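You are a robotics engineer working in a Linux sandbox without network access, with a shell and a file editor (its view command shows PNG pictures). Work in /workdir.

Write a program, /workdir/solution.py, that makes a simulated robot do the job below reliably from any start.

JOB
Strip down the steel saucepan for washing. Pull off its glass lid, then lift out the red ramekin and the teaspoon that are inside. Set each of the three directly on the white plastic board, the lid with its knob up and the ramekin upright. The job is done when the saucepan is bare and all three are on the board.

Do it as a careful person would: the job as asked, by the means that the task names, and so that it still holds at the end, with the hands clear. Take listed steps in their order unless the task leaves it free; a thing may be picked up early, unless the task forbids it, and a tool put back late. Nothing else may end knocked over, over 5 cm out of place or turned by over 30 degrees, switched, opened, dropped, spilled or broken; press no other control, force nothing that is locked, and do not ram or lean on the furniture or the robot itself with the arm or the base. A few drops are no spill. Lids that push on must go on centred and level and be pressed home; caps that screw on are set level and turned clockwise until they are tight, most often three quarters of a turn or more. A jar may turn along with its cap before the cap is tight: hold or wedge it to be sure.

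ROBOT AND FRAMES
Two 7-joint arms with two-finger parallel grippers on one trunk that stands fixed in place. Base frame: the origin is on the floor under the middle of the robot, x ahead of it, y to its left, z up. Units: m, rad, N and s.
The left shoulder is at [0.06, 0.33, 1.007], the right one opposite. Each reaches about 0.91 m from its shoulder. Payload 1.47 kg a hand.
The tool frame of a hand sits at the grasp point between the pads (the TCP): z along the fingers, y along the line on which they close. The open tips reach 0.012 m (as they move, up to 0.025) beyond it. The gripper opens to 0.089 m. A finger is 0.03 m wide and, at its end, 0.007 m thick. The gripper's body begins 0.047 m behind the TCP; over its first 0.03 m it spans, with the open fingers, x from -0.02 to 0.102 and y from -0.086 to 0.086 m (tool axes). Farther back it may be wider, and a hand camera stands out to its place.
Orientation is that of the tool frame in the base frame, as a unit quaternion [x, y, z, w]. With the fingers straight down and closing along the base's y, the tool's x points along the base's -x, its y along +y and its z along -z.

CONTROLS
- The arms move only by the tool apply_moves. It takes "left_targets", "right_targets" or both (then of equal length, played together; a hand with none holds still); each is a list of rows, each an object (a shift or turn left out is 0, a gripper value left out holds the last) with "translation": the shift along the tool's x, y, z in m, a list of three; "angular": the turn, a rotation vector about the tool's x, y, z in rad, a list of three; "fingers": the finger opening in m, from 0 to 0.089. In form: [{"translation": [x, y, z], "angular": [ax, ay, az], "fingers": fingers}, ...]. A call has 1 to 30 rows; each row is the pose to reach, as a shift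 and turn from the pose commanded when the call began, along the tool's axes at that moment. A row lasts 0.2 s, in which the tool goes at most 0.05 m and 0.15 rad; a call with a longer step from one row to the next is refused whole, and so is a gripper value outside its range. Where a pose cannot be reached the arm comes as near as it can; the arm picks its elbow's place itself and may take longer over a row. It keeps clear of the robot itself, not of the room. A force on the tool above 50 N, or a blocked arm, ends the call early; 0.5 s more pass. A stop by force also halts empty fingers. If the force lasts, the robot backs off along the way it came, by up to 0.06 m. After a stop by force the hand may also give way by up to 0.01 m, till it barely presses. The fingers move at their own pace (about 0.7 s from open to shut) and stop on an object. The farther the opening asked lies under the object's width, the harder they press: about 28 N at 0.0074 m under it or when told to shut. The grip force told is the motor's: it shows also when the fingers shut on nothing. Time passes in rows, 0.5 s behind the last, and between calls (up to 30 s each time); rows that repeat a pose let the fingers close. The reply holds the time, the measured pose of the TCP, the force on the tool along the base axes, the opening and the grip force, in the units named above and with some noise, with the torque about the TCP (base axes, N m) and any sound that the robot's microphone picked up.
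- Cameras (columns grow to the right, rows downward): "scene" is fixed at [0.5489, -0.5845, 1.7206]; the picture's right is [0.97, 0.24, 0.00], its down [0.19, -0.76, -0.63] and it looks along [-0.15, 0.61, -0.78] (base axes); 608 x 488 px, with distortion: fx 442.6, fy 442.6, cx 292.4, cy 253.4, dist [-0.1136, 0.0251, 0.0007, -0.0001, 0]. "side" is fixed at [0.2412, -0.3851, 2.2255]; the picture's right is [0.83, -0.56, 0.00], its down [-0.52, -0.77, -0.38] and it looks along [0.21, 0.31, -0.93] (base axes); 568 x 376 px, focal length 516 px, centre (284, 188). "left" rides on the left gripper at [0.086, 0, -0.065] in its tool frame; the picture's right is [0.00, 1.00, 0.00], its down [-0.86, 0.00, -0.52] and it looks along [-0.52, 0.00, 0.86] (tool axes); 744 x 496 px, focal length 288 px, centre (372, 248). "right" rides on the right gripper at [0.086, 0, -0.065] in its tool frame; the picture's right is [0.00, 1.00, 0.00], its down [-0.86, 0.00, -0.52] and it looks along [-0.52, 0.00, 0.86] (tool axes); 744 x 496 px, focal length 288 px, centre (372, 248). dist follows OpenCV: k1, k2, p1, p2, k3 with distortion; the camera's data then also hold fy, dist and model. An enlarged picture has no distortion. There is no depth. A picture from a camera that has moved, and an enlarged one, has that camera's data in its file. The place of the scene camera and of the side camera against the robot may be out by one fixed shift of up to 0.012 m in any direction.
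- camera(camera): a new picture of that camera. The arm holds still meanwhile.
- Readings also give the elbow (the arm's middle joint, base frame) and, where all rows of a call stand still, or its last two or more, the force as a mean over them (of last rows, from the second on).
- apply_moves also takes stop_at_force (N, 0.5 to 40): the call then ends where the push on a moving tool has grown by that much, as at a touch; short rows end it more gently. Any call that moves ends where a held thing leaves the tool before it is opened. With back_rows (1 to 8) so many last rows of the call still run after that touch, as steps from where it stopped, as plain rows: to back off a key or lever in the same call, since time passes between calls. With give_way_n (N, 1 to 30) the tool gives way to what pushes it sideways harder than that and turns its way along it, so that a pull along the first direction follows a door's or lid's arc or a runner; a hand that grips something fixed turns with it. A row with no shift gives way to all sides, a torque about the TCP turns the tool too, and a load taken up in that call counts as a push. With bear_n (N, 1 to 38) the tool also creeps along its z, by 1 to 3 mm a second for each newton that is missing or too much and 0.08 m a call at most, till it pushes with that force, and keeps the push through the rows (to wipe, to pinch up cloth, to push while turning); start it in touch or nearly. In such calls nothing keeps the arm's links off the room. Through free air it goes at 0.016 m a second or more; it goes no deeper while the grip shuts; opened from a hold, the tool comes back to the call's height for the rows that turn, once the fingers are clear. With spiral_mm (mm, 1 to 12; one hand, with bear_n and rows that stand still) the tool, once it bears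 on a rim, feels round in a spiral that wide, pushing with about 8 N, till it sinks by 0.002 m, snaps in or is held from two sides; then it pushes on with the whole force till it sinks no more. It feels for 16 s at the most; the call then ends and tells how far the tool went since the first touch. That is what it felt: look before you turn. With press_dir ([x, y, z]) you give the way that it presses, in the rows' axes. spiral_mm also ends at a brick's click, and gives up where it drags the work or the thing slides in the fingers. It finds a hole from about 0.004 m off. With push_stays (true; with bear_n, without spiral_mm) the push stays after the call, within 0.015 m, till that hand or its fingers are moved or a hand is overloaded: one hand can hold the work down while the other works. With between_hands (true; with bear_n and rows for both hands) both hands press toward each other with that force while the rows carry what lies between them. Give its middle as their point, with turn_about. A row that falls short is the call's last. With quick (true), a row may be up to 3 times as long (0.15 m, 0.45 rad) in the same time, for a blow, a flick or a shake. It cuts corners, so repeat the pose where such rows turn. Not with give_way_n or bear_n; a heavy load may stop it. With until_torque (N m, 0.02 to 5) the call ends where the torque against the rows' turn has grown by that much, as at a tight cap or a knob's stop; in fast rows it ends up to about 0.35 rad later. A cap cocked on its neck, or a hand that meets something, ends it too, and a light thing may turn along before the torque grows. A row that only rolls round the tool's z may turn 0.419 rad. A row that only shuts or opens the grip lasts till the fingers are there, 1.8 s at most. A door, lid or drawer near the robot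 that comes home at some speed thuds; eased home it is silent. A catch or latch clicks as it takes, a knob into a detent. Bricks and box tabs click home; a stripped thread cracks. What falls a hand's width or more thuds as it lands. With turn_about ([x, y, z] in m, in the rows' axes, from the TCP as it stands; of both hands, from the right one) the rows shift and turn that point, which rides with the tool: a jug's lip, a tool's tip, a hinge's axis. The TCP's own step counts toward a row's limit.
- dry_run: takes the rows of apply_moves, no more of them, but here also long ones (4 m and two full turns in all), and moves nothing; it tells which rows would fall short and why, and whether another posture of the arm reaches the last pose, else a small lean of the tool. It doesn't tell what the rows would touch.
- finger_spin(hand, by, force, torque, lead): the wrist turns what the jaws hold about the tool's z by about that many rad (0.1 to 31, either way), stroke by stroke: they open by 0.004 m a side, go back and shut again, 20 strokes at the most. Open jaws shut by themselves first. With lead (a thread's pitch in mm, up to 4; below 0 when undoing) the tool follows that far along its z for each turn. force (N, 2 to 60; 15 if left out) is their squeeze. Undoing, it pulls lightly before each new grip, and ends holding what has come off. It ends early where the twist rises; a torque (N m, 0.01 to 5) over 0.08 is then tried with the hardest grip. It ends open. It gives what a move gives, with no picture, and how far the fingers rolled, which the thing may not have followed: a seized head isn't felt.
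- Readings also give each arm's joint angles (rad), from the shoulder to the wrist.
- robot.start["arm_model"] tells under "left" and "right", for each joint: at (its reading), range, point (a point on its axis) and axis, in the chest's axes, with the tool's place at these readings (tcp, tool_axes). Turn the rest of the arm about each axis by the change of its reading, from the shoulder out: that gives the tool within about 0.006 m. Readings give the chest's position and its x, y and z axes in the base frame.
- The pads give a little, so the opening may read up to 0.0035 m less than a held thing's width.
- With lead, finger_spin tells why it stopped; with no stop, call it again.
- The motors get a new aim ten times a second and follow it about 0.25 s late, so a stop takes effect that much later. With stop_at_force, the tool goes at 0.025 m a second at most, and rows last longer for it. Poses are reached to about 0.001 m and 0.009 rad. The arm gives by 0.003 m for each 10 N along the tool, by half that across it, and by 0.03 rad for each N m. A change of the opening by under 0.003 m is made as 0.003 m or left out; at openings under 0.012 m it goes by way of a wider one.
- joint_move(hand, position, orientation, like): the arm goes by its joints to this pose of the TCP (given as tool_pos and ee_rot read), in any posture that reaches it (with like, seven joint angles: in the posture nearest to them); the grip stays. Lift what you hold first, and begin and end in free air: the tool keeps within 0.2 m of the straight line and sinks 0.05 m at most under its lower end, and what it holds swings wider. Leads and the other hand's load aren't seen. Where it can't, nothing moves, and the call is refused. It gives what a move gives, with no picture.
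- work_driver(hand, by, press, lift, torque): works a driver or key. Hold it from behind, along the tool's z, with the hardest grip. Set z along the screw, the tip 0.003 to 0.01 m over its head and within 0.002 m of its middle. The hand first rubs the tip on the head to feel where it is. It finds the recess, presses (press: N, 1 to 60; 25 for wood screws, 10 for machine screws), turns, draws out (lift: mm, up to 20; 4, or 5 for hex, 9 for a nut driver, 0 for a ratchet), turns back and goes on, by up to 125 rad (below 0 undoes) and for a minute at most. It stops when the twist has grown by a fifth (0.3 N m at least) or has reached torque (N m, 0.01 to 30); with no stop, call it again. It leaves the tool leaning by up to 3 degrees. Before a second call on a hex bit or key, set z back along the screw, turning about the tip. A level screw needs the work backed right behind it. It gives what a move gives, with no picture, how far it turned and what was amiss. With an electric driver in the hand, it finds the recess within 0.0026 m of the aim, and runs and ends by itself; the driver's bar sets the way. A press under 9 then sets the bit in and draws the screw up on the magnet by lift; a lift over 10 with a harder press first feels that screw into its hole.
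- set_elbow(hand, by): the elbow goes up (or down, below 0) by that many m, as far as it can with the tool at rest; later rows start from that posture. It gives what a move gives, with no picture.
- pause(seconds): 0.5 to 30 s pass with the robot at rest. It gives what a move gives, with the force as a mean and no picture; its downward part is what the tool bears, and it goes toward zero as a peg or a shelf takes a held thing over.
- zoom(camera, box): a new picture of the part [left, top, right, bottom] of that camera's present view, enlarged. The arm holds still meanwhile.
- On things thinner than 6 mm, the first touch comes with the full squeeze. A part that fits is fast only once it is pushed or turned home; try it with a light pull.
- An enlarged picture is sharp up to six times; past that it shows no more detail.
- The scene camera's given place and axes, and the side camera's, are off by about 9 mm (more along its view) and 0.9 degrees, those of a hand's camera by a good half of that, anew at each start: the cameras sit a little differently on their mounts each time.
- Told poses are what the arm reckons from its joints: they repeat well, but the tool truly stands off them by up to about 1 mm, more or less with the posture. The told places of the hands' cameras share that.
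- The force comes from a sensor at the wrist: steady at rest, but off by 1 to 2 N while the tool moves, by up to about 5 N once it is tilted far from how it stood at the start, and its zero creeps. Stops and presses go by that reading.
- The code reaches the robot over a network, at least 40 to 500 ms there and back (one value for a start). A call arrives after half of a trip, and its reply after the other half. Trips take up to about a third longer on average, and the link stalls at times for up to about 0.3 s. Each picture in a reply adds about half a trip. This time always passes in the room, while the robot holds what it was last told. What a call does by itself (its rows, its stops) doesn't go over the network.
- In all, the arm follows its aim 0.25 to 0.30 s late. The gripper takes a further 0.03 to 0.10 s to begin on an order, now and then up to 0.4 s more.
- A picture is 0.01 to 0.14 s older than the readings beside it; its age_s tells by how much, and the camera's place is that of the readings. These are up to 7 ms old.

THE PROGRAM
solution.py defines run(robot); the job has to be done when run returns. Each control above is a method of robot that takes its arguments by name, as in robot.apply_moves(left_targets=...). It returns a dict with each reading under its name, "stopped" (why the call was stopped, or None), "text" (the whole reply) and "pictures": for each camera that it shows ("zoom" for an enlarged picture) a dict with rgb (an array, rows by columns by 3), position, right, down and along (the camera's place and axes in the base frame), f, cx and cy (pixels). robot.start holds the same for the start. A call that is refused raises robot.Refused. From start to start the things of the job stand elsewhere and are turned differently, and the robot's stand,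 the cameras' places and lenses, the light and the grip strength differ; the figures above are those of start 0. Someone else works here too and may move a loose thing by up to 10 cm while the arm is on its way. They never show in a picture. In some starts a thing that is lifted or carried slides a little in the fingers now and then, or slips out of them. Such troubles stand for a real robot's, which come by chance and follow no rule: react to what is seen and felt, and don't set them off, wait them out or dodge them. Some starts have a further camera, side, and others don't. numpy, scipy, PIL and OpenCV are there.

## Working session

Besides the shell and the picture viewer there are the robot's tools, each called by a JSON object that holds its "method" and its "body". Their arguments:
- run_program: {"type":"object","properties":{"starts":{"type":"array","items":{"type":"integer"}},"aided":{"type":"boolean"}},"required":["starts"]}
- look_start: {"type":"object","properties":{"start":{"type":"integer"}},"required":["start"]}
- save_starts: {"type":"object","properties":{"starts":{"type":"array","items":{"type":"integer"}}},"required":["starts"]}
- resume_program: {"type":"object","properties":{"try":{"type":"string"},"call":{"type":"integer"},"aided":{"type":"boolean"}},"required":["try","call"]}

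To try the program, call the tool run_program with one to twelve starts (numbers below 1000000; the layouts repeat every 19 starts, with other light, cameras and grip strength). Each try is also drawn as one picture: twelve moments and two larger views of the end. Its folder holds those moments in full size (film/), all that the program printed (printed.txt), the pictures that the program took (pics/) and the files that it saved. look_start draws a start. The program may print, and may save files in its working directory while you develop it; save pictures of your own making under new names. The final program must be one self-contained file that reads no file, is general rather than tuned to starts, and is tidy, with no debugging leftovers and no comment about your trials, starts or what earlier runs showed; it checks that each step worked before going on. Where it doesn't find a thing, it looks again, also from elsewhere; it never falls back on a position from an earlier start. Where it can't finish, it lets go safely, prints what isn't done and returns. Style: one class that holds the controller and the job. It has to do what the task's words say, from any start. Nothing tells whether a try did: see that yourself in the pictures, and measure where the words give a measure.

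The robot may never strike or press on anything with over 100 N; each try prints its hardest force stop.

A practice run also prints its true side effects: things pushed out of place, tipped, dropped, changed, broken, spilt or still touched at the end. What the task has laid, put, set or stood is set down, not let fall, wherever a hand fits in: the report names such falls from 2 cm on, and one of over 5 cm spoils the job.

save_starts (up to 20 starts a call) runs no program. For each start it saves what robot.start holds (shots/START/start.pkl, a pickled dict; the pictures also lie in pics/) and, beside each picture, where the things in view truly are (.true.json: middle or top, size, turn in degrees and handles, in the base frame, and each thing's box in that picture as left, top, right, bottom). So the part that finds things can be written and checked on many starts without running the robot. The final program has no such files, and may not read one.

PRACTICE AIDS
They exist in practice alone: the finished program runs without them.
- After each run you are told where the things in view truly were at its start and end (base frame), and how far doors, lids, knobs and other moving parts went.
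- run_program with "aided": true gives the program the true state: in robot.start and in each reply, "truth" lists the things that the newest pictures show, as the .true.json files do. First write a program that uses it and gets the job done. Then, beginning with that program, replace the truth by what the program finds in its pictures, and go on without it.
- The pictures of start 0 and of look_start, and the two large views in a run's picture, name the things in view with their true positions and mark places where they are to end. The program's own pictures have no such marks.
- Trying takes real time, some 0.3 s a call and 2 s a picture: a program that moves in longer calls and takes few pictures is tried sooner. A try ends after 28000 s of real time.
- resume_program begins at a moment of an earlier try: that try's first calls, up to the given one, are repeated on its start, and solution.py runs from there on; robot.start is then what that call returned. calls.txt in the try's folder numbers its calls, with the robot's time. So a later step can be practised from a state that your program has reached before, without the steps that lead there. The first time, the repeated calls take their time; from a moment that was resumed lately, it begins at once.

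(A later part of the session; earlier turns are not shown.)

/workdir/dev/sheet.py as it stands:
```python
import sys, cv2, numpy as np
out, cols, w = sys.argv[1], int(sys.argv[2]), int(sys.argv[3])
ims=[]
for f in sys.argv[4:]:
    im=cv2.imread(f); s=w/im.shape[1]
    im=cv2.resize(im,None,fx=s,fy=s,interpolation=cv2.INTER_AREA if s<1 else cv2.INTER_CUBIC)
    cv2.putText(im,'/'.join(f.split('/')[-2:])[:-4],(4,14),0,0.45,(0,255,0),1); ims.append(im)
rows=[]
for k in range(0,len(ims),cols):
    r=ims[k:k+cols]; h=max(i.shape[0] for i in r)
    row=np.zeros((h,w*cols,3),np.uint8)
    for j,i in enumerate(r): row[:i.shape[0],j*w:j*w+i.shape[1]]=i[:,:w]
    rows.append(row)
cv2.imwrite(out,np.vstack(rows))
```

{"method": "run_program", "body": {"starts": [1,2,3,4,5,6,8,15], "aided": true}}

```text
start 1: the program crashed; ended at 10 s after 6 calls; force stops 0; side effects: none; picture: runs/006_start1/film.png
truly, at the start (base frame, m): saucepan lid middle [0.513, 0.25, 1.015], turned -90.0 degrees; plastic board middle [0.452, -0.179, 0.906], turned 177.0 degrees; ramekin middle [0.538, 0.25, 0.928], turned -90.0 degrees; teaspoon middle [0.483, 0.248, 0.912], turned -89.0 degrees; wire clamp bow middle [0.742, -0.067, 1.021], slid to 0.0015 (shut 0.0, open 0.009); wooden jar lid middle [0.75, -0.1, 1.021], turned to -0.0 degrees (shut 0.0, open 125.0); wire clamp lever middle [0.741, -0.063, 0.982], turned to -0.0 degrees (shut 0.0, open 155.0); heap of mustard middle [0.695, -0.156, 0.927]; little mustard dish middle [0.695, -0.157, 0.918], turned -92.0 degrees; saucepan middle [0.513, 0.167, 0.949], turned -90.0 degrees; clip-top mustard jar middle [0.75, -0.099, 0.957], turned -76.0 degrees
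truly, at the end (base frame, m): saucepan lid middle [0.513, 0.25, 1.015], turned -90.0 degrees; plastic board middle [0.452, -0.179, 0.906], turned 177.0 degrees; ramekin middle [0.538, 0.25, 0.928], turned -90.0 degrees; teaspoon middle [0.483, 0.248, 0.912], turned -89.0 degrees; saucepan middle [0.513, 0.167, 0.949], turned -90.0 degrees; cutlery drawer middle [0.506, 0.377, 0.768], slid to 0.0 (shut 0.0, open 0.34)
truly, parts that move: wire clamp bow slides from 0 (shut) to 9 (open) mm: 1.5 at the start, 1.5 to 1.5 on the way, 1.5 at the end; wooden jar lid turns from 0 (shut) to 125 (open) degrees: -0 at the start, -0 to -0 on the way, -0 at the end; wire clamp lever turns from 0 (shut) to 155 (open) degrees: -0 at the start, -0 to -0 on the way, -0 at the end; cutlery drawer slides from 0 (shut) to 340 (open) mm: 0 at the start, 0 to 0 on the way, 0 at the end
layout [-0.072 -0.004  0.087 -0.054  0.085  0.074  0.853] 0.16809614569750558
Traceback (most recent call last):
  File "solution.py", line 122, in run
    b.look(L, [c[0]-0.02, c[1], 0.9], 0.34 if n == 'lid' else 0.31, [0, 31, 0], g=0.089); b.snap(n+'_look')
    ~~~~~~^^^^^^^^^^^^^^^^^^^^^^^^^^^^^^^^^^^^^^^^^^^^^^^^^^^^^^^^^^^^^^^^^^^^^^^^^^^^^^
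  File "solution.py", line 53, in look
    return s.go(h, cam - R @ np.array([0.086, 0, -0.065]), a, g=g)
           ~~~~^^^^^^^^^^^^^^^^^^^^^^^^^^^^^^^^^^^^^^^^^^^^^^^^^^^
  File "solution.py", line 38, in go
    o = s.note(s.r.apply_moves(**{h+'_targets': rows}, **kw))
               ~~~~~~~~~~~~~~~^^^^^^^^^^^^^^^^^^^^^^^^^^^^^^
Refused: row 1 steps farther than a row can; nothing moved

start 2: the program ran to its end; ended at 137 s after 80 calls; force stops 0; side effects: none; picture: runs/006_start2/film.png
truly, at the start (base frame, m): saucepan lid middle [0.563, 0.3, 1.015], turned -90.0 degrees; plastic board middle [0.464, -0.247, 0.905], turned -85.0 degrees; ramekin middle [0.588, 0.3, 0.928], turned -90.0 degrees; teaspoon middle [0.533, 0.298, 0.912], turned -89.0 degrees; saucepan middle [0.563, 0.217, 0.949], turned -90.0 degrees; wire clamp bow middle [0.792, -0.017, 1.021], slid to 0.0015 (shut 0.0, open 0.009); heap of mustard middle [0.745, -0.107, 0.927]
truly, at the end (base frame, m): saucepan lid middle [0.46, -0.281, 0.94], turned -147.0 degrees; plastic board middle [0.464, -0.247, 0.905], turned -85.0 degrees; ramekin middle [0.396, -0.131, 0.934], turned -54.0 degrees; teaspoon middle [0.512, -0.152, 0.918], turned 146.0 degrees; heap of mustard middle [0.745, -0.107, 0.927]; little mustard dish middle [0.745, -0.107, 0.918], turned -91.0 degrees; wooden jar lid middle [0.8, -0.05, 1.021], turned to -0.0 degrees (shut 0.0, open 125.0); wire clamp lever middle [0.791, -0.013, 0.982], turned to -0.0 degrees (shut 0.0, open 155.0); saucepan middle [0.562, 0.217, 0.949], turned -90.0 degrees; clip-top mustard jar middle [0.8, -0.049, 0.957], turned -76.0 degrees; frankfurter sausage middle [0.8, -0.153, 0.927]; hot dog bun middle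 [0.806, -0.16, 0.931]; burlap cloth middle [0.814, -0.071, 0.901], its own corners [[0.617, 0.036, 0.901], [0.767, -0.291, 0.901], [1.012, -0.178, 0.901], [0.865, 0.15, 0.901]], 100% lying open
truly, parts that move: wire clamp bow slides from 0 (shut) to 9 (open) mm: 1.5 at the start, 1.5 to 1.5 on the way, 1.5 at the end; utensil drawer slides from 0 (shut) to 340 (open) mm: 0 at the start, 0 to 0 on the way, 0 at the end; wooden jar lid turns from 0 (shut) to 125 (open) degrees: -0 at the start, -0 to -0 on the way, -0 at the end; wire clamp lever turns from 0 (shut) to 155 (open) degrees: -0 at the start, -0 to -0 on the way, -0 at the end; wire clamp loop turns from 0 (shut) to 235 (open) degrees: -0.3 at the start, -0.3 to -0.3 on the way, -0.3 at the end; hob power key slides from 0 (shut) to 2 (open) mm: -0 at the start, -0 to -0 on the way, -0 at the end
[0.461, -0.131, 1.045] -147.0 1 24.5
   MOVED saucepan lid [0.46, -0.131, 1.045] [0.46, -0.28, 1.046] -147.0 0 28.6
   MOVED saucepan lid [0.46, -0.28, 1.046] [0.459, -0.28, 0.966] -147.0 0 31.7
   MOVED saucepan lid [0.459, -0.28, 0.966] [0.46, -0.281, 0.94] -147.0 0 33.2
lid set 0.9727 36.2 [0.4568, -0.2751, 0.9721] F [0.3, 0.0, -2.0] T [-0.03, 0.05, -0.08] w 0.0408 21.8 stopped in row 11  q7 -0.061
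ramekin down 57.2 [0.547, 0.3038, 0.9557] F [-0.1, -0.2, 0.1] T [0.03, -0.03, -0.01] w 0.0196 0.1  q7 -1.471
ramekin grip 59.0 [0.5472, 0.3043, 0.9557] F [-0.3, 0.1, 0.7] T [0.02, -0.13, -0.01] w 0.0088 21.9  q7 -1.475
   MOVED ramekin [0.587, 0.303, 0.928] [0.585, 0.304, 1.038] -85.0 3 59.0
ramekin lift 61.0 [0.546, 0.3049, 1.0673] F [0.2, 0.1, -2.1] T [-0.03, 0.08, -0.03] w 0.0084 22.3  q7 -1.487
   MOVED ramekin [0.585, 0.304, 1.038] [0.398, 0.019, 1.038] -53.0 2 61.0
   MOVED ramekin [0.397, 0.019, 1.038] [0.396, -0.132, 1.039] -53.0 3 64.4
   MOVED ramekin [0.396, -0.132, 1.039] [0.397, -0.13, 0.959] -53.0 3 66.7
   MOVED ramekin [0.397, -0.13, 0.959] [0.396, -0.131, 0.936] -54.0 2 68.0
ramekin set 0.9622 70.7 [0.3623, -0.1499, 0.9645] F [0.2, 0.2, -1.4] T [-0.03, 0.02, -0.04] w 0.0084 22.0 stopped in row 10  q7 0.075
   MOVED teaspoon [0.533, 0.298, 0.912] [0.559, 0.297, 0.912] -80.0 17 85.3
spoon down 91.4 [0.5385, 0.3145, 0.9362] F [-1.2, -0.1, 1.4] T [0.03, 0.01, 0.01] w 0.0212 0.0 stopped in row 26  q7 1.92
spoon grip 93.9 [0.5377, 0.3151, 0.9373] F [-0.2, -0.1, 0.0] T [0.03, 0.01, 0.02] w 0.0 18.2  q7 1.915
spoon lift 95.9 [0.5377, 0.3146, 1.0491] F [0.1, -0.1, -0.1] T [0.03, 0.04, 0.03] w 0.0 17.9  q7 1.831
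spoon down 114.7 [0.5618, 0.314, 0.9363] F [0.1, 0.0, 1.0] T [0.04, 0.03, 0.03] w 0.0216 0.0 stopped in row 26  q7 2.018
spoon grip 117.1 [0.5617, 0.3139, 0.9381] F [0.6, 0.1, 1.9] T [0.01, 0.03, 0.05] w 0.0028 19.0  q7 2.023
   MOVED teaspoon [0.565, 0.298, 0.916] [0.564, 0.299, 1.026] -65.0 80 117.1
spoon lift 119.1 [0.5608, 0.3142, 1.0488] F [0.0, -0.1, -0.9] T [0.06, 0.04, 0.03] w 0.0028 18.6  q7 1.934
   MOVED teaspoon [0.564, 0.299, 1.027] [0.518, 0.003, 1.027] 137.0 80 119.1
   MOVED teaspoon [0.518, 0.003, 1.027] [0.517, -0.147, 1.027] 137.0 80 124.9
   MOVED teaspoon [0.517, -0.147, 1.027] [0.516, -0.146, 0.947] 137.0 80 127.4
   MOVED teaspoon [0.516, -0.146, 0.947] [0.516, -0.147, 0.922] 137.0 80 128.9
spoon set 0.9446 131.8 [0.5248, -0.1603, 0.9438] F [0.2, -0.1, 0.5] T [-0.08, -0.01, -0.07] w 0.0028 19.3 stopped in row 11  q7 0.12

start 3: the program ran to its end; ended at 125 s after 80 calls; force stops 0; side effects: none; picture: runs/006_start3/film.png
truly, at the start (base frame, m): saucepan lid middle [0.563, 0.25, 1.015], turned -90.0 degrees; plastic board middle [0.487, -0.183, 0.906], turned 175.0 degrees; ramekin middle [0.588, 0.25, 0.928], turned -90.0 degrees; teaspoon middle [0.533, 0.248, 0.912], turned -89.0 degrees; saucepan middle [0.563, 0.167, 0.949], turned -90.0 degrees
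truly, at the end (base frame, m): saucepan lid middle [0.558, -0.191, 0.941], turned -137.0 degrees; plastic board middle [0.488, -0.184, 0.906], turned 175.0 degrees; ramekin middle [0.394, -0.229, 0.934], turned -60.0 degrees; teaspoon middle [0.407, -0.103, 0.918], turned -171.0 degrees; utensil drawer middle [0.556, -0.2, 0.768], slid to 0.0 (shut 0.0, open 0.34)
truly, parts that move: wooden jar lid turns from 0 (shut) to 125 (open) degrees: -0 at the start, -0 to -0 on the way, -0 at the end; utensil drawer slides from 0 (shut) to 340 (open) mm: 0 at the start, 0 to 0 on the way, 0 at the end; wire clamp lever turns from 0 (shut) to 155 (open) degrees: -0 at the start, -0 to -0 on the way, -0 at the end; wire clamp loop turns from 0 (shut) to 235 (open) degrees: -0.5 at the start, -0.5 to -0.5 on the way, -0.5 at the end; wire clamp bow slides from 0 (shut) to 9 (open) mm: 1.5 at the start, 1.5 to 1.5 on the way, 1.5 at the end
0 0 25.3
   MOVED saucepan lid [0.559, -0.187, 1.049] [0.557, -0.191, 0.965] -137.0 0 27.2
   MOVED saucepan lid [0.557, -0.191, 0.965] [0.558, -0.191, 0.941] -137.0 0 28.6
lid set 0.9732 31.5 [0.5543, -0.1856, 0.9735] F [-0.2, 1.1, -0.6] T [0.01, -0.16, -0.02] w 0.0408 27.8 stopped in row 11  q7 -0.115
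ramekin down 51.6 [0.5477, 0.2546, 0.9563] F [-0.4, 0.5, 0.2] T [-0.06, -0.06, 0.01] w 0.0197 0.2  q7 -1.756
ramekin grip 53.1 [0.5479, 0.2544, 0.9567] F [-0.6, -0.3, 2.0] T [-0.02, -0.2, -0.05] w 0.0088 28.0  q7 -1.756
   MOVED ramekin [0.587, 0.253, 0.928] [0.587, 0.252, 1.036] -86.0 3 53.1
ramekin lift 54.9 [0.548, 0.2541, 1.0682] F [-0.2, 0.4, -1.8] T [-0.07, 0.04, 0.0] w 0.0085 28.0  q7 -1.555
   MOVED ramekin [0.587, 0.252, 1.036] [0.393, -0.078, 1.036] -60.0 3 54.9
   MOVED ramekin [0.393, -0.078, 1.035] [0.394, -0.229, 1.035] -60.0 3 58.5
   MOVED ramekin [0.394, -0.229, 1.035] [0.394, -0.229, 0.956] -60.0 3 60.7
   MOVED ramekin [0.394, -0.229, 0.956] [0.394, -0.229, 0.936] -60.0 3 61.9
ramekin set 0.9632 64.3 [0.3588, -0.2444, 0.9685] F [-0.3, 0.8, -1.2] T [-0.1, 0.01, -0.01] w 0.0085 27.7 stopped in row 9 ( q7 -0.005
spoon down 84.5 [0.5372, 0.2643, 0.9364] F [-0.4, -0.6, 1.4] T [0.06, 0.03, -0.01] w 0.0221 0.1 stopped in row 26  q7 1.953
spoon grip 86.8 [0.537, 0.2638, 0.9373] F [0.2, -0.3, 0.4] T [0.01, 0.06, 0.0] w 0.0068 27.6  q7 1.951
   STOP 88.4 stopped in row 6 (left hand): the held thing left the tool; the commanded pose is now the measured one [0.5372, 0.2639, 1.0426] []
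spoon lift 88.4 [0.5372, 0.2639, 1.0426] F [0.4, -0.6, 0.3] T [0.08, 0.06, 0.0] w 0.0 20.7 stopped in row 6 ( q7 1.885
spoon down 105.9 [0.5461, 0.2715, 0.9364] F [-0.8, -0.3, 1.8] T [0.03, 0.02, -0.01] w 0.0218 0.1 stopped in row 26  q7 1.854
spoon grip 108.2 [0.5463, 0.2712, 0.9374] F [0.0, -0.7, 1.0] T [-0.01, 0.02, -0.01] w 0.0068 28.0  q7 1.857
   MOVED teaspoon [0.541, 0.256, 0.912] [0.54, 0.256, 1.024] -93.0 13 108.2
spoon lift 110.0 [0.5458, 0.2714, 1.0491] F [0.4, -0.5, -0.4] T [0.09, 0.05, 0.0] w 0.0068 27.4  q7 1.773
   MOVED teaspoon [0.54, 0.256, 1.024] [0.408, 0.048, 1.023] -171.0 13 110.0
   MOVED teaspoon [0.408, 0.048, 1.023] [0.408, -0.103, 1.024] -171.0 13 114.0
   MOVED teaspoon [0.408, -0.103, 1.024] [0.407, -0.102, 0.944] -171.0 13 116.2
   MOVED teaspoon [0.407, -0.102, 0.944] [0.407, -0.103, 0.918] -171.0 13 117.8
spoon set 0.9439 120.7 [0.4237, -0.1051, 0.9437] F [-0.5, -0.6, 1.6] T [0.01, -0.04, -0.01] w 0.0068 27.2 stopped in row 12  q7 1.428

start 4: the program ran to its end; ended at 117 s after 67 calls; force stops 0; side effects: none; picture: runs/006_start4/film.png
truly, at the start (base frame, m): saucepan lid middle [0.513, 0.2, 1.015], turned -90.0 degrees; plastic board middle [0.42, -0.331, 0.905], turned 87.0 degrees; ramekin middle [0.538, 0.2, 0.928], turned -90.0 degrees; teaspoon middle [0.483, 0.198, 0.912], turned -89.0 degrees; saucepan middle [0.513, 0.117, 0.949], turned -90.0 degrees
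truly, at the end (base frame, m): saucepan lid middle [0.414, -0.385, 0.94], turned -152.0 degrees; plastic board middle [0.42, -0.331, 0.905], turned 87.0 degrees; ramekin middle [0.48, -0.235, 0.934], turned -55.0 degrees; teaspoon middle [0.347, -0.236, 0.918], turned 75.0 degrees; saucepan middle [0.512, 0.117, 0.949], turned -90.0 degrees; heap of mustard middle [0.695, -0.207, 0.927]; little mustard dish middle [0.695, -0.207, 0.918], turned -91.0 degrees; wooden jar lid middle [0.75, -0.15, 1.021], turned to -0.0 degrees (shut 0.0, open 125.0); clip-top mustard jar middle [0.75, -0.149, 0.957], turned -76.0 degrees; hot dog bun middle [0.756, -0.26, 0.931]; burlap cloth middle [0.764, -0.171, 0.901], its own corners [[0.567, -0.064, 0.901], [0.717, -0.391, 0.901], [0.962, -0.278, 0.901], [0.815, 0.05, 0.901]], 100% lying open
truly, parts that move: utensil drawer slides from 0 (shut) to 340 (open) mm: 0 at the start, 0 to 0 on the way, 0 at the end; wooden jar lid turns from 0 (shut) to 125 (open) degrees: -0 at the start, -0 to -0 on the way, -0 at the end; wire clamp lever turns from 0 (shut) to 155 (open) degrees: -0 at the start, -0 to -0 on the way, -0 at the end; hob power key slides from 0 (shut) to 2 (open) mm: -0 at the start, -0 to -0 on the way, -0 at the end
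0.5064, 0.1996, 1.0473] F [-0.4, 0.8, -0.1] T [-0.08, -0.06, -0.07] w 0.0698 0.1  q7 0.799
lid grip 22.7 [0.5063, 0.1997, 1.0478] F [0.3, 1.2, 2.2] T [-0.07, -0.03, -0.08] w 0.041 28.1  q7 0.799
   MOVED saucepan lid [0.513, 0.2, 1.015] [0.513, 0.2, 1.045] -90.0 0 22.7
lid lift 23.9 [0.5065, 0.1996, 1.0779] F [0.1, 1.1, -3.0] T [-0.13, 0.01, -0.1] w 0.041 27.9  q7 0.761
   MOVED saucepan lid [0.513, 0.2, 1.045] [0.416, -0.235, 1.041] -151.0 3 23.9
   MOVED saucepan lid [0.415, -0.235, 1.04] [0.414, -0.385, 1.041] -151.0 3 27.9
   MOVED saucepan lid [0.414, -0.385, 1.041] [0.414, -0.385, 0.958] -151.0 3 30.4
   MOVED saucepan lid [0.414, -0.385, 0.958] [0.414, -0.385, 0.943] -152.0 2 31.9
lid set 0.9733 34.2 [0.411, -0.3811, 0.9826] F [-0.1, 0.4, -1.8] T [-0.16, 0.1, 0.0] w 0.041 28.3 stopped in row 8 ( q7 -0.108
ramekin down 56.0 [0.4971, 0.2052, 0.9557] F [0.2, 0.2, 0.0] T [-0.03, 0.03, 0.0] w 0.0203 0.1  q7 -0.96
ramekin grip 57.8 [0.4971, 0.2053, 0.9557] F [0.1, 0.6, 0.1] T [-0.01, -0.07, 0.04] w 0.0086 28.1  q7 -0.958
   MOVED ramekin [0.537, 0.204, 0.928] [0.537, 0.204, 1.039] -84.0 2 57.8
ramekin lift 59.9 [0.4984, 0.205, 1.0685] F [0.1, -0.1, -2.2] T [0.01, 0.08, 0.0] w 0.0086 27.9  q7 -0.942
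   MOVED ramekin [0.537, 0.204, 1.039] [0.48, -0.082, 1.039] -52.0 2 59.9
   MOVED ramekin [0.48, -0.082, 1.039] [0.481, -0.235, 1.038] -53.0 6 63.9
   MOVED ramekin [0.481, -0.235, 1.038] [0.48, -0.235, 0.956] -53.0 6 67.1
   MOVED ramekin [0.48, -0.235, 0.956] [0.48, -0.234, 0.938] -53.0 6 68.6
ramekin set 0.9622 71.0 [0.445, -0.2529, 0.9684] F [0.5, 0.2, -1.5] T [-0.02, 0.11, -0.02] w 0.0082 27.7 stopped in row 9 ( q7 -0.243
spoon down 92.1 [0.4883, 0.2141, 0.9365] F [-1.0, -0.2, 1.6] T [0.01, 0.01, 0.0] w 0.0215 0.0 stopped in row 26  q7 1.984
spoon grip 94.7 [0.4884, 0.214, 0.9377] F [-0.1, -0.3, -0.2] T [0.04, 0.01, -0.02] w 0.0066 27.6  q7 1.99
   MOVED teaspoon [0.484, 0.198, 0.912] [0.484, 0.199, 1.024] -87.0 14 94.7
spoon lift 96.6 [0.4875, 0.215, 1.049] F [0.1, -0.1, -0.3] T [0.0, 0.03, 0.01] w 0.0066 27.2  q7 1.948
   MOVED teaspoon [0.484, 0.199, 1.024] [0.349, -0.085, 1.025] 74.0 14 96.6
   MOVED teaspoon [0.349, -0.085, 1.025] [0.347, -0.233, 1.024] 74.0 13 103.7
   MOVED teaspoon [0.347, -0.233, 1.024] [0.347, -0.236, 0.944] 75.0 10 106.9
   MOVED teaspoon [0.347, -0.236, 0.944] [0.347, -0.236, 0.918] 75.0 11 109.0
spoon set 0.9442 112.1 [0.3385, -0.2498, 0.9436] F [0.3, 0.1, 0.7] T [0.02, 0.01, -0.02] w 0.0066 27.9 stopped in row 12  q7 -1.262

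start 5: the program ran to its end; ended at 106 s after 67 calls; force stops 0; side effects: none; picture: runs/006_start5/film.png
truly, at the start (base frame, m): saucepan lid middle [0.513, 0.25, 1.015], turned -90.0 degrees; plastic board middle [0.442, -0.241, 0.906], turned -5.0 degrees; ramekin middle [0.538, 0.25, 0.928], turned -90.0 degrees; teaspoon middle [0.483, 0.248, 0.912], turned -89.0 degrees; saucepan middle [0.513, 0.167, 0.949], turned -90.0 degrees; wire clamp bow middle [0.742, -0.067, 1.021], slid to 0.0015 (shut 0.0, open 0.009); wooden jar lid middle [0.75, -0.1, 1.021], turned to -0.0 degrees (shut 0.0, open 125.0); wire clamp lever middle [0.741, -0.063, 0.982], turned to -0.0 degrees (shut 0.0, open 155.0); heap of mustard middle [0.695, -0.156, 0.927]
truly, at the end (base frame, m): saucepan lid middle [0.474, -0.236, 0.941], turned -144.0 degrees; plastic board middle [0.442, -0.241, 0.906], turned -5.0 degrees; ramekin middle [0.326, -0.174, 0.934], turned -64.0 degrees; teaspoon middle [0.342, -0.301, 0.918], turned 149.0 degrees
truly, parts that move: wire clamp bow slides from 0 (shut) to 9 (open) mm: 1.5 at the start, 1.5 to 1.5 on the way, 1.5 at the end; wooden jar lid turns from 0 (shut) to 125 (open) degrees: -0 at the start, -0 to -0 on the way, -0 at the end; wire clamp lever turns from 0 (shut) to 155 (open) degrees: -0 at the start, -0 to -0 on the way, -0 at the end; utensil drawer slides from 0 (shut) to 340 (open) mm: 0 at the start, 0 to 0 on the way, 0 at the end; wire clamp loop turns from 0 (shut) to 235 (open) degrees: -0.5 at the start, -0.5 to -0.5 on the way, -0.5 at the end; hob power key slides from 0 (shut) to 2 (open) mm: -0 at the start, -0 to -0 on the way, -0 at the end
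0.2498, 1.0464] F [0.4, -1.0, -0.2] T [0.13, 0.02, 0.1] w 0.07 0.1  q7 0.74
lid grip 21.8 [0.5065, 0.25, 1.0479] F [0.6, -0.8, 2.1] T [0.15, 0.0, 0.1] w 0.0409 27.6  q7 0.742
   MOVED saucepan lid [0.513, 0.25, 1.015] [0.513, 0.25, 1.045] -90.0 0 21.8
lid lift 22.9 [0.5065, 0.2501, 1.078] F [0.6, -1.3, -3.5] T [0.15, 0.01, 0.11] w 0.0409 27.8  q7 0.695
   MOVED saucepan lid [0.513, 0.25, 1.045] [0.477, -0.086, 1.048] -144.0 1 22.9
   MOVED saucepan lid [0.477, -0.086, 1.048] [0.475, -0.235, 1.046] -143.0 0 26.1
   MOVED saucepan lid [0.475, -0.235, 1.046] [0.475, -0.236, 0.965] -144.0 0 28.9
   MOVED saucepan lid [0.475, -0.236, 0.965] [0.474, -0.236, 0.941] -144.0 0 31.0
lid set 0.9734 33.8 [0.4705, -0.2306, 0.9733] F [1.1, 0.2, -1.4] T [0.01, -0.04, -0.05] w 0.0409 27.8 stopped in row 11  q7 -0.38
ramekin down 53.5 [0.4976, 0.2539, 0.9556] F [0.4, 0.5, 0.0] T [-0.09, 0.05, -0.02] w 0.0195 0.0  q7 -0.799
ramekin grip 54.9 [0.4978, 0.254, 0.9559] F [1.0, 0.1, 1.0] T [-0.1, -0.17, -0.07] w 0.0089 28.2  q7 -0.799
   MOVED ramekin [0.537, 0.253, 0.928] [0.537, 0.253, 1.039] -86.0 3 54.9
ramekin lift 56.9 [0.4988, 0.2542, 1.068] F [0.3, 0.6, -2.4] T [-0.11, 0.1, -0.02] w 0.0083 27.8  q7 -0.806
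   MOVED ramekin [0.537, 0.253, 1.039] [0.324, -0.021, 1.037] -63.0 3 56.9
   MOVED ramekin [0.324, -0.021, 1.037] [0.327, -0.173, 1.036] -62.0 5 60.2
   MOVED ramekin [0.327, -0.173, 1.036] [0.326, -0.172, 0.958] -62.0 5 62.6
   MOVED ramekin [0.326, -0.172, 0.958] [0.326, -0.173, 0.938] -62.0 6 63.9
ramekin set 0.9624 66.3 [0.2891, -0.186, 0.9687] F [0.4, 0.2, -2.2] T [-0.07, 0.1, -0.02] w 0.0079 28.0 stopped in row 9 ( q7 -0.009
spoon down 85.7 [0.4876, 0.2638, 0.9366] F [-1.4, -0.8, 1.8] T [0.07, -0.06, -0.04] w 0.0221 0.0 stopped in row 26  q7 1.974
spoon grip 88.3 [0.4875, 0.2644, 0.9375] F [-0.5, -0.7, 0.6] T [0.03, -0.05, -0.03] w 0.0069 27.9  q7 1.974
   MOVED teaspoon [0.484, 0.248, 0.912] [0.483, 0.248, 1.024] -87.0 13 88.3
spoon lift 90.2 [0.4865, 0.2642, 1.0494] F [-0.6, -0.8, -0.2] T [0.11, -0.07, -0.04] w 0.0069 27.9  q7 1.923
   MOVED teaspoon [0.483, 0.248, 1.024] [0.345, -0.152, 1.021] 149.0 13 90.2
   MOVED teaspoon [0.345, -0.152, 1.022] [0.342, -0.3, 1.023] 149.0 12 94.8
   MOVED teaspoon [0.342, -0.3, 1.023] [0.342, -0.301, 0.943] 149.0 12 97.0
   MOVED teaspoon [0.342, -0.301, 0.943] [0.342, -0.301, 0.918] 149.0 10 98.4
spoon set 0.9440 101.3 [0.3486, -0.3102, 0.9443] F [0.5, -0.6, 0.8] T [0.1, 0.03, 0.04] w 0.0063 27.6 stopped in row 11  q7 0.876

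start 6: the program ran to its end; ended at 108 s after 67 calls; force stops 0; side effects: none; picture: runs/006_start6/film.png
truly, at the start (base frame, m): saucepan lid middle [0.512, 0.2, 1.015], turned -90.0 degrees; plastic board middle [0.437, -0.283, 0.906], turned 172.0 degrees; ramekin middle [0.537, 0.2, 0.928], turned -90.0 degrees; teaspoon middle [0.483, 0.198, 0.912], turned -89.0 degrees; saucepan middle [0.512, 0.117, 0.949], turned -90.0 degrees; wire clamp bow middle [0.742, -0.117, 1.021], slid to 0.0015 (shut 0.0, open 0.009); wooden jar lid middle [0.75, -0.15, 1.021], turned to -0.0 degrees (shut 0.0, open 125.0); heap of mustard middle [0.695, -0.206, 0.927]; little mustard dish middle [0.695, -0.207, 0.918], turned -92.0 degrees; wire clamp lever middle [0.741, -0.113, 0.982], turned to -0.0 degrees (shut 0.0, open 155.0)
truly, at the end (base frame, m): saucepan lid middle [0.508, -0.295, 0.941], turned -145.0 degrees; plastic board middle [0.437, -0.283, 0.906], turned 171.0 degrees; ramekin middle [0.344, -0.314, 0.934], turned -69.0 degrees; teaspoon middle [0.376, -0.197, 0.919], turned -176.0 degrees; utensil drawer middle [0.506, -0.25, 0.768], slid to 0.0 (shut 0.0, open 0.34)
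truly, parts that move: wire clamp bow slides from 0 (shut) to 9 (open) mm: 1.5 at the start, 1.5 to 1.5 on the way, 1.5 at the end; wooden jar lid turns from 0 (shut) to 125 (open) degrees: -0 at the start, -0 to -0 on the way, -0 at the end; wire clamp lever turns from 0 (shut) to 155 (open) degrees: -0 at the start, -0 to -0 on the way, -0 at the end; utensil drawer slides from 0 (shut) to 340 (open) mm: 0 at the start, 0 to 0 on the way, 0 at the end; cutlery drawer slides from 0 (shut) to 340 (open) mm: 0 at the start, 0 to 0 on the way, 0 at the end; wire clamp loop turns from 0 (shut) to 235 (open) degrees: -0.5 at the start, -0.5 to -0.5 on the way, -0.5 at the end; hob power key slides from 0 (shut) to 2 (open) mm: -0 at the start, -0 to -0 on the way, -0 at the end
.0464] F [0.0, -0.1, -1.1] T [0.02, -0.11, -0.01] w 0.07 0.1  q7 0.817
lid grip 22.6 [0.5049, 0.1996, 1.0477] F [-0.8, -0.2, 1.6] T [0.1, -0.09, -0.01] w 0.0408 27.8  q7 0.815
   MOVED saucepan lid [0.513, 0.2, 1.015] [0.513, 0.2, 1.044] -91.0 0 22.6
lid lift 23.6 [0.5054, 0.1995, 1.0767] F [-0.7, 0.0, -3.5] T [-0.01, -0.11, -0.01] w 0.0408 28.2  q7 0.759
   MOVED saucepan lid [0.513, 0.2, 1.045] [0.51, -0.144, 1.047] -145.0 0 23.6
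   MOVED saucepan lid [0.51, -0.144, 1.047] [0.509, -0.294, 1.046] -145.0 0 27.7
   MOVED saucepan lid [0.509, -0.294, 1.046] [0.508, -0.296, 0.966] -145.0 0 30.1
   MOVED saucepan lid [0.508, -0.296, 0.966] [0.509, -0.295, 0.941] -145.0 0 32.2
lid set 0.9732 35.2 [0.5039, -0.2891, 0.9731] F [-1.4, 0.3, -1.8] T [-0.09, -0.19, 0.06] w 0.0408 27.9 stopped in row 12  q7 -0.194
ramekin down 55.4 [0.4964, 0.2041, 0.9559] F [-0.3, 0.1, 0.0] T [-0.03, -0.05, 0.0] w 0.0204 0.0  q7 -0.894
ramekin grip 56.8 [0.4964, 0.2042, 0.9558] F [-0.6, 0.5, -0.4] T [-0.03, -0.1, 0.02] w 0.0088 27.2  q7 -0.89
   MOVED ramekin [0.536, 0.204, 0.928] [0.535, 0.203, 1.038] -85.0 4 56.8
ramekin lift 58.7 [0.4958, 0.2054, 1.0681] F [-0.6, 0.4, -2.2] T [-0.06, 0.0, 0.03] w 0.008 28.0  q7 -0.892
   MOVED ramekin [0.535, 0.203, 1.038] [0.346, -0.163, 1.038] -65.0 4 58.7
   MOVED ramekin [0.345, -0.163, 1.038] [0.344, -0.313, 1.038] -66.0 7 62.6
   MOVED ramekin [0.344, -0.313, 1.038] [0.344, -0.313, 0.957] -66.0 7 64.7
   MOVED ramekin [0.344, -0.313, 0.957] [0.344, -0.313, 0.939] -66.0 7 66.0
ramekin set 0.9623 68.4 [0.3056, -0.3237, 0.9686] F [-0.3, 0.7, -1.4] T [-0.06, 0.01, 0.0] w 0.008 28.1 stopped in row 9 ( q7 -0.18
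spoon down 88.7 [0.4879, 0.2136, 0.9363] F [0.6, -0.2, 0.7] T [0.04, 0.11, 0.02] w 0.0216 0.0 stopped in row 26  q7 2.0
spoon grip 91.0 [0.4881, 0.2138, 0.9373] F [0.8, -0.4, 0.2] T [0.03, 0.13, 0.03] w 0.0068 27.8  q7 1.997
   MOVED teaspoon [0.484, 0.198, 0.912] [0.484, 0.198, 1.024] -87.0 13 91.0
spoon lift 92.8 [0.4875, 0.2142, 1.0489] F [0.9, -0.1, -0.5] T [0.02, 0.13, 0.04] w 0.0068 27.7  q7 1.958
   MOVED teaspoon [0.484, 0.198, 1.024] [0.378, -0.048, 1.023] -177.0 15 92.8
   MOVED teaspoon [0.378, -0.048, 1.022] [0.376, -0.196, 1.022] -177.0 15 96.5
   MOVED teaspoon [0.376, -0.196, 1.022] [0.376, -0.198, 0.944] -177.0 15 98.8
   MOVED teaspoon [0.376, -0.198, 0.944] [0.376, -0.197, 0.918] -176.0 12 100.1
spoon set 0.9438 102.8 [0.3784, -0.2029, 0.9452] F [0.2, -0.5, 0.8] T [0.01, 0.01, 0.01] w 0.006 27.4 stopped in row 11  q7 1.314

start 8: the program crashed; ended at 11 s after 6 calls; force stops 0; side effects: none; picture: runs/006_start8/film.png
truly, at the start (base frame, m): saucepan lid middle [0.612, 0.25, 1.015], turned -90.0 degrees; plastic board middle [0.551, -0.162, 0.906], turned -178.0 degrees; ramekin middle [0.637, 0.25, 0.928], turned -90.0 degrees; teaspoon middle [0.583, 0.248, 0.912], turned -89.0 degrees
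truly, at the end (base frame, m): saucepan lid middle [0.612, 0.25, 1.015], turned -90.0 degrees; plastic board middle [0.551, -0.162, 0.906], turned -178.0 degrees; ramekin middle [0.637, 0.25, 0.928], turned -90.0 degrees; teaspoon middle [0.583, 0.248, 0.912], turned -89.0 degrees; saucepan middle [0.612, 0.167, 0.949], turned -90.0 degrees
layout [-7.200e-02  1.000e-03  8.800e-02  5.400e-02  8.300e-02 -7.500e-02
  1.047e+00] 0.16981300005650393
Traceback (most recent call last):
  File "solution.py", line 122, in run
    b.look(L, [c[0]-0.02, c[1], 0.9], 0.34 if n == 'lid' else 0.31, [0, 31, 0], g=0.089); b.snap(n+'_look')
    ~~~~~~^^^^^^^^^^^^^^^^^^^^^^^^^^^^^^^^^^^^^^^^^^^^^^^^^^^^^^^^^^^^^^^^^^^^^^^^^^^^^^
  File "solution.py", line 53, in look
    return s.go(h, cam - R @ np.array([0.086, 0, -0.065]), a, g=g)
           ~~~~^^^^^^^^^^^^^^^^^^^^^^^^^^^^^^^^^^^^^^^^^^^^^^^^^^^
  File "solution.py", line 38, in go
    o = s.note(s.r.apply_moves(**{h+'_targets': rows}, **kw))
               ~~~~~~~~~~~~~~~^^^^^^^^^^^^^^^^^^^^^^^^^^^^^^
Refused: row 1 steps farther than a row can; nothing moved

start 15: the program crashed; ended at 69 s after 42 calls; force stops 0; side effects: ramekin is still touched; picture: runs/006_start15/film.png
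truly, at the start (base frame, m): saucepan lid middle [0.613, 0.2, 1.015], turned -90.0 degrees; plastic board middle [0.508, -0.334, 0.905], turned -99.0 degrees; ramekin middle [0.638, 0.2, 0.928], turned -90.0 degrees; saucepan middle [0.613, 0.117, 0.949], turned -90.0 degrees
truly, at the end (base frame, m): saucepan lid middle [0.491, -0.358, 0.94], turned -147.0 degrees; plastic board middle [0.508, -0.334, 0.905], turned -99.0 degrees; ramekin middle [0.531, -0.121, 1.035], turned -49.0 degrees; teaspoon middle [0.583, 0.198, 0.912], turned -89.0 degrees; utensil drawer middle [0.606, -0.25, 0.768], slid to 0.0 (shut 0.0, open 0.34); heap of mustard middle [0.795, -0.207, 0.927]; little mustard dish middle [0.795, -0.207, 0.918], turned -91.0 degrees; wire clamp lever middle [0.841, -0.113, 0.982], turned to -0.0 degrees (shut 0.0, open 155.0); wooden jar lid middle [0.85, -0.15, 1.021], turned to -0.0 degrees (shut 0.0, open 125.0); saucepan middle [0.612, 0.117, 0.949], turned -90.0 degrees; clip-top mustard jar middle [0.85, -0.149, 0.957], turned -76.0 degrees; frankfurter sausage middle [0.85, -0.253, 0.927]; hot dog bun middle [0.856, -0.26, 0.931]; burlap cloth middle [0.864, -0.171, 0.901], its own corners [[0.667, -0.064, 0.901], [0.817, -0.391, 0.901], [1.062, -0.278, 0.901], [0.915, 0.05, 0.901]], 100% lying open
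truly, parts that move: utensil drawer slides from 0 (shut) to 340 (open) mm: 0 at the start, 0 to 0 on the way, 0 at the end; wooden jar lid turns from 0 (shut) to 125 (open) degrees: -0 at the start, -0 to -0 on the way, -0 at the end; wire clamp lever turns from 0 (shut) to 155 (open) degrees: -0 at the start, -0 to -0 on the way, -0 at the end; cutlery drawer slides from 0 (shut) to 340 (open) mm: 0 at the start, 0 to 0 on the way, 0 at the end; hob power key slides from 0 (shut) to 2 (open) mm: -0 at the start, -0 to -0 on the way, -0 at the end
layout [ 0.026 -0.013 -0.128  0.005 -0.104 -0.091 -0.952] 1.090514187678827
lid down 23.3 [0.6067, 0.2003, 1.0466] F [0.6, 0.4, 0.4] T [-0.03, 0.11, -0.03] w 0.07 0.0  q7 0.759
lid grip 25.4 [0.6063, 0.1997, 1.0479] F [0.8, 1.1, 3.0] T [-0.03, 0.12, -0.04] w 0.0409 27.6  q7 0.761
   MOVED saucepan lid [0.612, 0.199, 1.015] [0.612, 0.199, 1.046] -89.0 0 25.4
lid lift 26.5 [0.6058, 0.1997, 1.078] F [0.8, 0.5, -2.9] T [-0.05, 0.11, -0.05] w 0.0409 27.4  q7 0.756
   MOVED saucepan lid [0.612, 0.2, 1.045] [0.491, -0.207, 1.047] -148.0 0 26.5
   MOVED saucepan lid [0.49, -0.207, 1.046] [0.491, -0.357, 1.046] -147.0 0 30.3
   MOVED saucepan lid [0.491, -0.357, 1.046] [0.489, -0.358, 0.966] -148.0 0 32.9
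   MOVED saucepan lid [0.489, -0.358, 0.966] [0.491, -0.358, 0.94] -147.0 0 34.3
lid set 0.9734 37.5 [0.4878, -0.3528, 0.9727] F [1.0, 0.1, -1.7] T [-0.02, 0.13, -0.06] w 0.0409 27.5 stopped in row 12  q7 -0.335
ramekin down 57.2 [0.5976, 0.2041, 0.9547] F [0.5, 0.6, -0.1] T [-0.08, 0.08, -0.03] w 0.0203 0.1  q7 -0.819
ramekin grip 59.0 [0.598, 0.2037, 0.9555] F [1.1, -0.2, 1.2] T [-0.07, -0.13, -0.09] w 0.0088 27.4  q7 -0.819
   MOVED ramekin [0.637, 0.202, 0.928] [0.636, 0.204, 1.038] -85.0 3 59.0
ramekin lift 60.9 [0.5977, 0.2045, 1.0674] F [0.3, 0.5, -2.5] T [-0.08, 0.11, -0.02] w 0.0085 27.7  q7 -0.833
   MOVED ramekin [0.636, 0.203, 1.038] [0.531, -0.057, 1.038] -49.0 2 60.9
   MOVED ramekin [0.53, -0.057, 1.038] [0.53, -0.12, 1.038] -49.0 2 64.1
Traceback (most recent call last):
  File "solution.py", line 149, in run
    b.go(L, [q[0], q[1], zp-0.02], step=0.003, stop_at_force=3); b.show(L, n+' set %.4f' % zp)
    ~~~~^^^^^^^^^^^^^^^^^^^^^^^^^^^^^^^^^^^^^^^^^^^^^^^^^^^^^^^
  File "solution.py", line 38, in go
    o = s.note(s.r.apply_moves(**{h+'_targets': rows}, **kw))
               ~~~~~~~~~~~~~~~^^^^^^^^^^^^^^^^^^^^^^^^^^^^^^
Refused: row 1 steps farther than a row can; nothing moved
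```

```bash
cd /workdir/runs; python3 - <<'E'
import pickle
for f in ('006_start1/01_board','006_start8/01_board','006_start15/10_ramekin_pre','006_start15/01_board','006_start3/01_board'):
    r=pickle.load(open(f+'.pkl','rb'))['read']; print(f); print([l for l in r['text'].split('\n') if not l.startswith(('right_','chest','left_force','left_torque','left_grip'))])
E
sed -n 48,60p 006_start2/calls.txt; ls 006_start2/*.png | head -30 | xargs -n1 basename | tr '\n' ' '
python3 ../dev/sheet.py /tmp/s.png 3 480 006_start1/film/11*.png 006_start8/film/11*.png 006_start15/film/11*.png 006_start2/12_spoon_look.png 006_start2/13_spoon_hover.png 006_start2/14*.png
```

```text
006_start1/01_board
['time: 9.2', 'left_tool_pos: [0.3459, 0.2718, 1.1568]', 'left_ee_rot: [-0.533, 0.835, -0.071, -0.116]', 'left_joint angles: [-2.103, -1.309, 0.565, 1.763, 0.859, 2.695, 3.06]', 'left_elbow: [0.222, 0.1101, 1.1261]', "left hand out of reach, approached as far as the arm can: row 11 (row 11: the arm would meet the robot's body; short by 0.029 m and 0.087 rad)", "left joints allow a turn about the tool's z of: [6.283, 0.0]"]
006_start8/01_board
['time: 9.8', 'left_tool_pos: [0.3847, 0.3064, 1.1814]', 'left_ee_rot: [-0.516, 0.847, -0.067, -0.109]', 'left_joint angles: [-2.264, -1.213, 0.614, 1.567, 0.969, 2.7, 3.061]', 'left_elbow: [0.2489, 0.15, 1.1499]', "left hand out of reach, approached as far as the arm can: row 10 (row 10: the arm would meet the robot's body; short by 0.009 m and 0.035 rad)", "left joints allow a turn about the tool's z of: [6.283, 0.0]"]
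006_start15/10_ramekin_pre
['time: 64.1', 'left_tool_pos: [0.4996, -0.0791, 1.0666]', 'left_ee_rot: [0.9, -0.406, 0.144, 0.064]', 'left_joint angles: [2.789, -0.51, -1.756, 1.625, -0.588, 1.127, 0.26]', 'left_elbow: [0.2199, 0.334, 1.258]', "left joints allow a turn about the tool's z of: [3.491, -2.967]"]
006_start15/01_board
['time: 11.2', 'left_tool_pos: [0.4421, -0.2354, 1.1355]', 'left_ee_rot: [0.851, -0.452, 0.236, 0.125]', 'left_joint angles: [1.487, 0.379, -0.663, 1.36, 0.316, 0.944, -0.168]', 'left_elbow: [0.104, 0.1859, 1.2639]', "left joints allow a turn about the tool's z of: [2.967, -3.491]"]
006_start3/01_board
['time: 10.2', 'left_tool_pos: [0.4103, -0.0919, 1.1359]', 'left_ee_rot: [0.872, -0.41, 0.242, 0.114]', 'left_joint angles: [0.826, -0.161, 0.049, 1.943, 0.014, 0.817, -0.01]', 'left_elbow: [0.0611, 0.325, 1.3049]', "left joints allow a turn about the tool's z of: [3.142, -3.142]"]
48 82.3 s apply_moves
49 82.5 s camera
50 83.5 s apply_moves
51 85.3 s apply_moves
52 91.4 s apply_moves
53 92.4 s apply_moves
54 93.9 s apply_moves
55 95.9 s apply_moves
56 96.0 s camera
57 97.3 s apply_moves
58 97.5 s camera
59 101.2 s apply_moves
60 101.5 s camera
01_board.png 02_lid_look.png 03_lid_hover.png 04_lid_held.png 05_lid_pre.png 05_r.png 06_lid_placed.png 07_ramekin_look.png 08_ramekin_hover.png 09_ramekin_held.png 10_r.png 10_ramekin_pre.png 11_ramekin_placed.png 12_spoon_look.png 13_spoon_hover.png 14_spoon_held.png 15_spoon_look.png 16_spoon_hover.png 17_spoon_held.png 18_r.png 18_spoon_pre.png 19_spoon_placed.png film.png right0.png scene0.png scene1.png slip14.png 
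```

View /tmp/s.png

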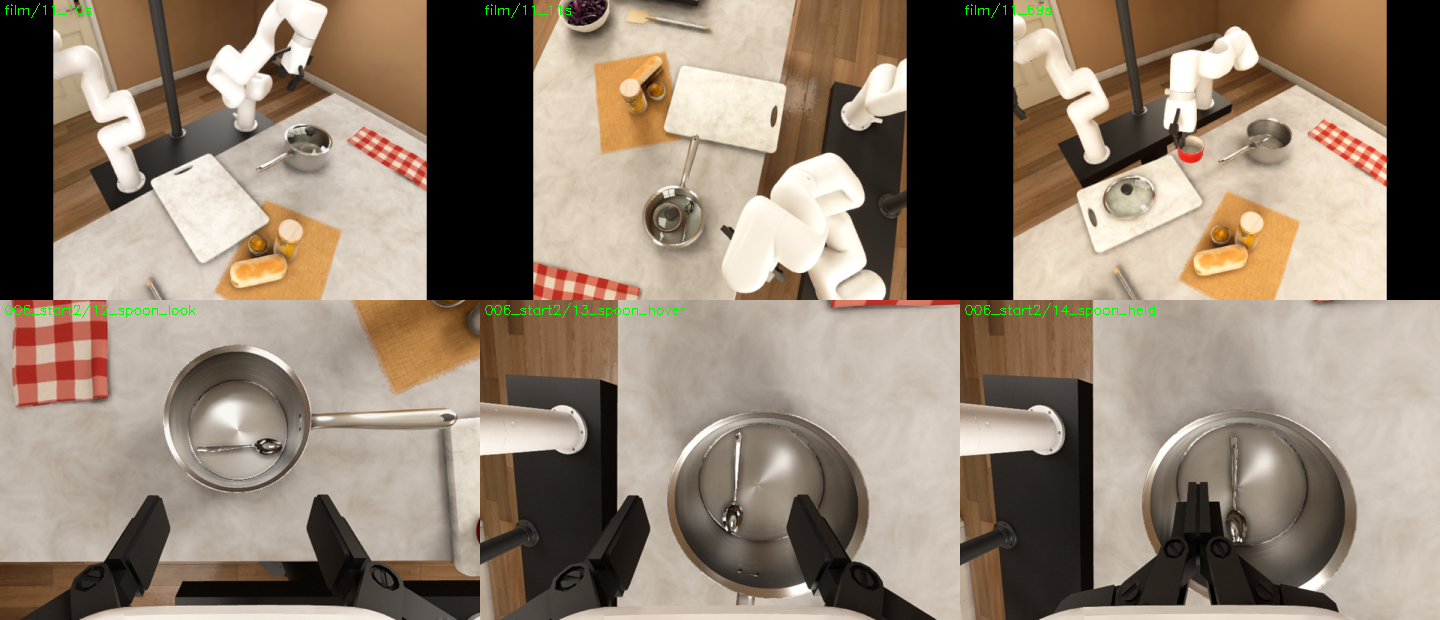

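```bash
cd /workdir/runs; python3 - <<'E'
import pickle,glob
for st in (15,5,3):
  for f in sorted(glob.glob(f'006_start{st}/[01]*.pkl')):
    if f.endswith(('_r.pkl','held.pkl','placed.pkl')): continue
    r=pickle.load(open(f,'rb'))['read']; print(f[9:-4].ljust(20),[round(x,2) for x in r['left_joint angles']],[round(x,2) for x in r['left_elbow']])
for i in (1,4,7,9,12,13):
    s=pickle.load(open(f'../shots/{i}/start.pkl','rb')); print(i,s['left_joint angles'],s['right_joint angles'])
E
```

```text
15/01_board          [1.49, 0.38, -0.66, 1.36, 0.32, 0.94, -0.17] [0.1, 0.19, 1.26]
15/02_lid_look       [1.29, -0.41, -0.8, 2.0, -0.63, 1.0, 0.69] [0.07, 0.42, 1.29]
15/03_lid_hover      [1.32, -0.27, -0.94, 2.04, -0.67, 0.71, 0.72] [0.09, 0.39, 1.3]
15/05_lid_pre        [1.54, 0.34, -0.76, 1.66, 0.55, 0.62, -0.48] [0.1, 0.2, 1.27]
15/07_ramekin_look   [1.47, -0.4, -0.99, 2.0, -0.69, 0.94, 0.73] [0.1, 0.42, 1.29]
15/08_ramekin_hover  [2.16, -0.87, -1.47, 1.57, -0.64, 1.44, -0.83] [0.23, 0.48, 1.2]
15/10_ramekin_pre    [2.79, -0.51, -1.76, 1.62, -0.59, 1.13, 0.26] [0.22, 0.33, 1.26]
5/01_board           [1.24, -0.1, -0.25, 1.88, -0.03, 0.82, 0.02] [0.08, 0.31, 1.3]
5/02_lid_look        [0.79, -0.71, -0.35, 2.29, -0.53, 1.06, 0.61] [-0.04, 0.45, 1.26]
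5/03_lid_hover       [0.74, -0.59, -0.42, 2.38, -0.64, 0.75, 0.66] [-0.02, 0.43, 1.28]
5/05_lid_pre         [1.5, -0.11, -0.72, 2.09, 0.08, 0.47, -0.23] [0.1, 0.33, 1.3]
5/07_ramekin_look    [1.04, -0.71, -0.58, 2.31, -0.72, 1.03, 0.73] [0.01, 0.48, 1.26]
5/08_ramekin_hover   [1.68, -0.93, -1.14, 1.96, -0.59, 1.42, -0.81] [0.13, 0.54, 1.2]
5/10_ramekin_pre     [1.77, -0.53, -0.62, 2.24, -0.38, 1.04, 0.22] [0.11, 0.43, 1.28]
5/12_spoon_look      [1.09, -0.92, -0.5, 2.42, -0.78, 1.19, 0.84] [-0.01, 0.52, 1.22]
5/13_spoon_hover     [0.79, 0.11, -0.5, 1.65, -0.24, 1.71, 1.92] [0.13, 0.29, 1.29]
5/15_spoon_pre       [1.12, 0.15, 0.06, 1.72, -0.45, 1.11, 0.8] [0.1, 0.24, 1.29]
3/01_board           [0.83, -0.16, 0.05, 1.94, 0.01, 0.82, -0.01] [0.06, 0.33, 1.3]
3/02_lid_look        [0.41, -0.49, -0.15, 2.2, -0.26, 0.91, 0.37] [-0.02, 0.37, 1.29]
3/03_lid_hover       [0.37, -0.37, -0.16, 2.27, -0.33, 0.61, 0.42] [0.01, 0.36, 1.3]
3/05_lid_pre         [0.8, 0.03, -0.19, 1.96, 0.24, 0.52, -0.36] [0.11, 0.29, 1.3]
3/07_ramekin_look    [0.6, -0.42, -0.33, 2.22, -0.36, 0.81, 0.44] [0.01, 0.39, 1.29]
3/08_ramekin_hover   [1.2, 0.01, -1.2, 1.8, 0.33, 1.32, -1.56] [0.11, 0.33, 1.3]
3/10_ramekin_pre     [1.3, -0.12, -0.34, 1.97, -0.02, 0.97, -0.06] [0.08, 0.32, 1.3]
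3/12_spoon_look      [0.76, -0.64, -0.39, 2.34, -0.53, 0.94, 0.6] [-0.02, 0.44, 1.27]
3/13_spoon_hover     [0.49, 0.28, -0.25, 1.43, -0.24, 1.75, 1.87] [0.18, 0.28, 1.27]
3/15_spoon_look      [0.71, -0.62, -0.38, 2.34, -0.5, 0.91, 0.56] [-0.03, 0.43, 1.27]
3/16_spoon_hover     [0.45, 0.27, -0.2, 1.45, -0.28, 1.7, 1.77] [0.18, 0.28, 1.28]
3/18_spoon_pre       [0.74, -0.11, 0.12, 1.99, -0.45, 1.26, 1.15] [0.07, 0.31, 1.3]
1 [-0.838, -0.192, -0.051, 1.628, -0.01, 1.705, 2.251] [0.67, -0.162, -0.028, 1.525, -0.005, 1.778, -2.498]
4 [1.009, -0.398, -0.346, 1.698, -0.134, 1.817, -2.485] [0.878, -0.367, -0.12, 1.461, -0.049, 2.046, -2.396]
7 [-0.632, -0.141, -0.222, 1.457, -0.033, 1.822, 2.281] [0.641, -0.108, 0.031, 1.482, 0.003, 1.77, -2.468]
9 [1.192, -0.705, -0.417, 1.834, -0.288, 1.958, -2.389] [0.749, -0.264, 0.079, 1.777, 0.019, 1.628, -2.316]
12 [1.422, -0.508, -0.737, 1.66, -0.347, 1.857, -2.492] [0.696, -0.243, 0.073, 1.494, 0.019, 1.888, -2.368]
13 [0.881, -0.321, -0.112, 1.44, -0.038, 2.021, -2.384] [1.052, -0.325, -0.363, 1.712, -0.115, 1.733, -2.454]
```

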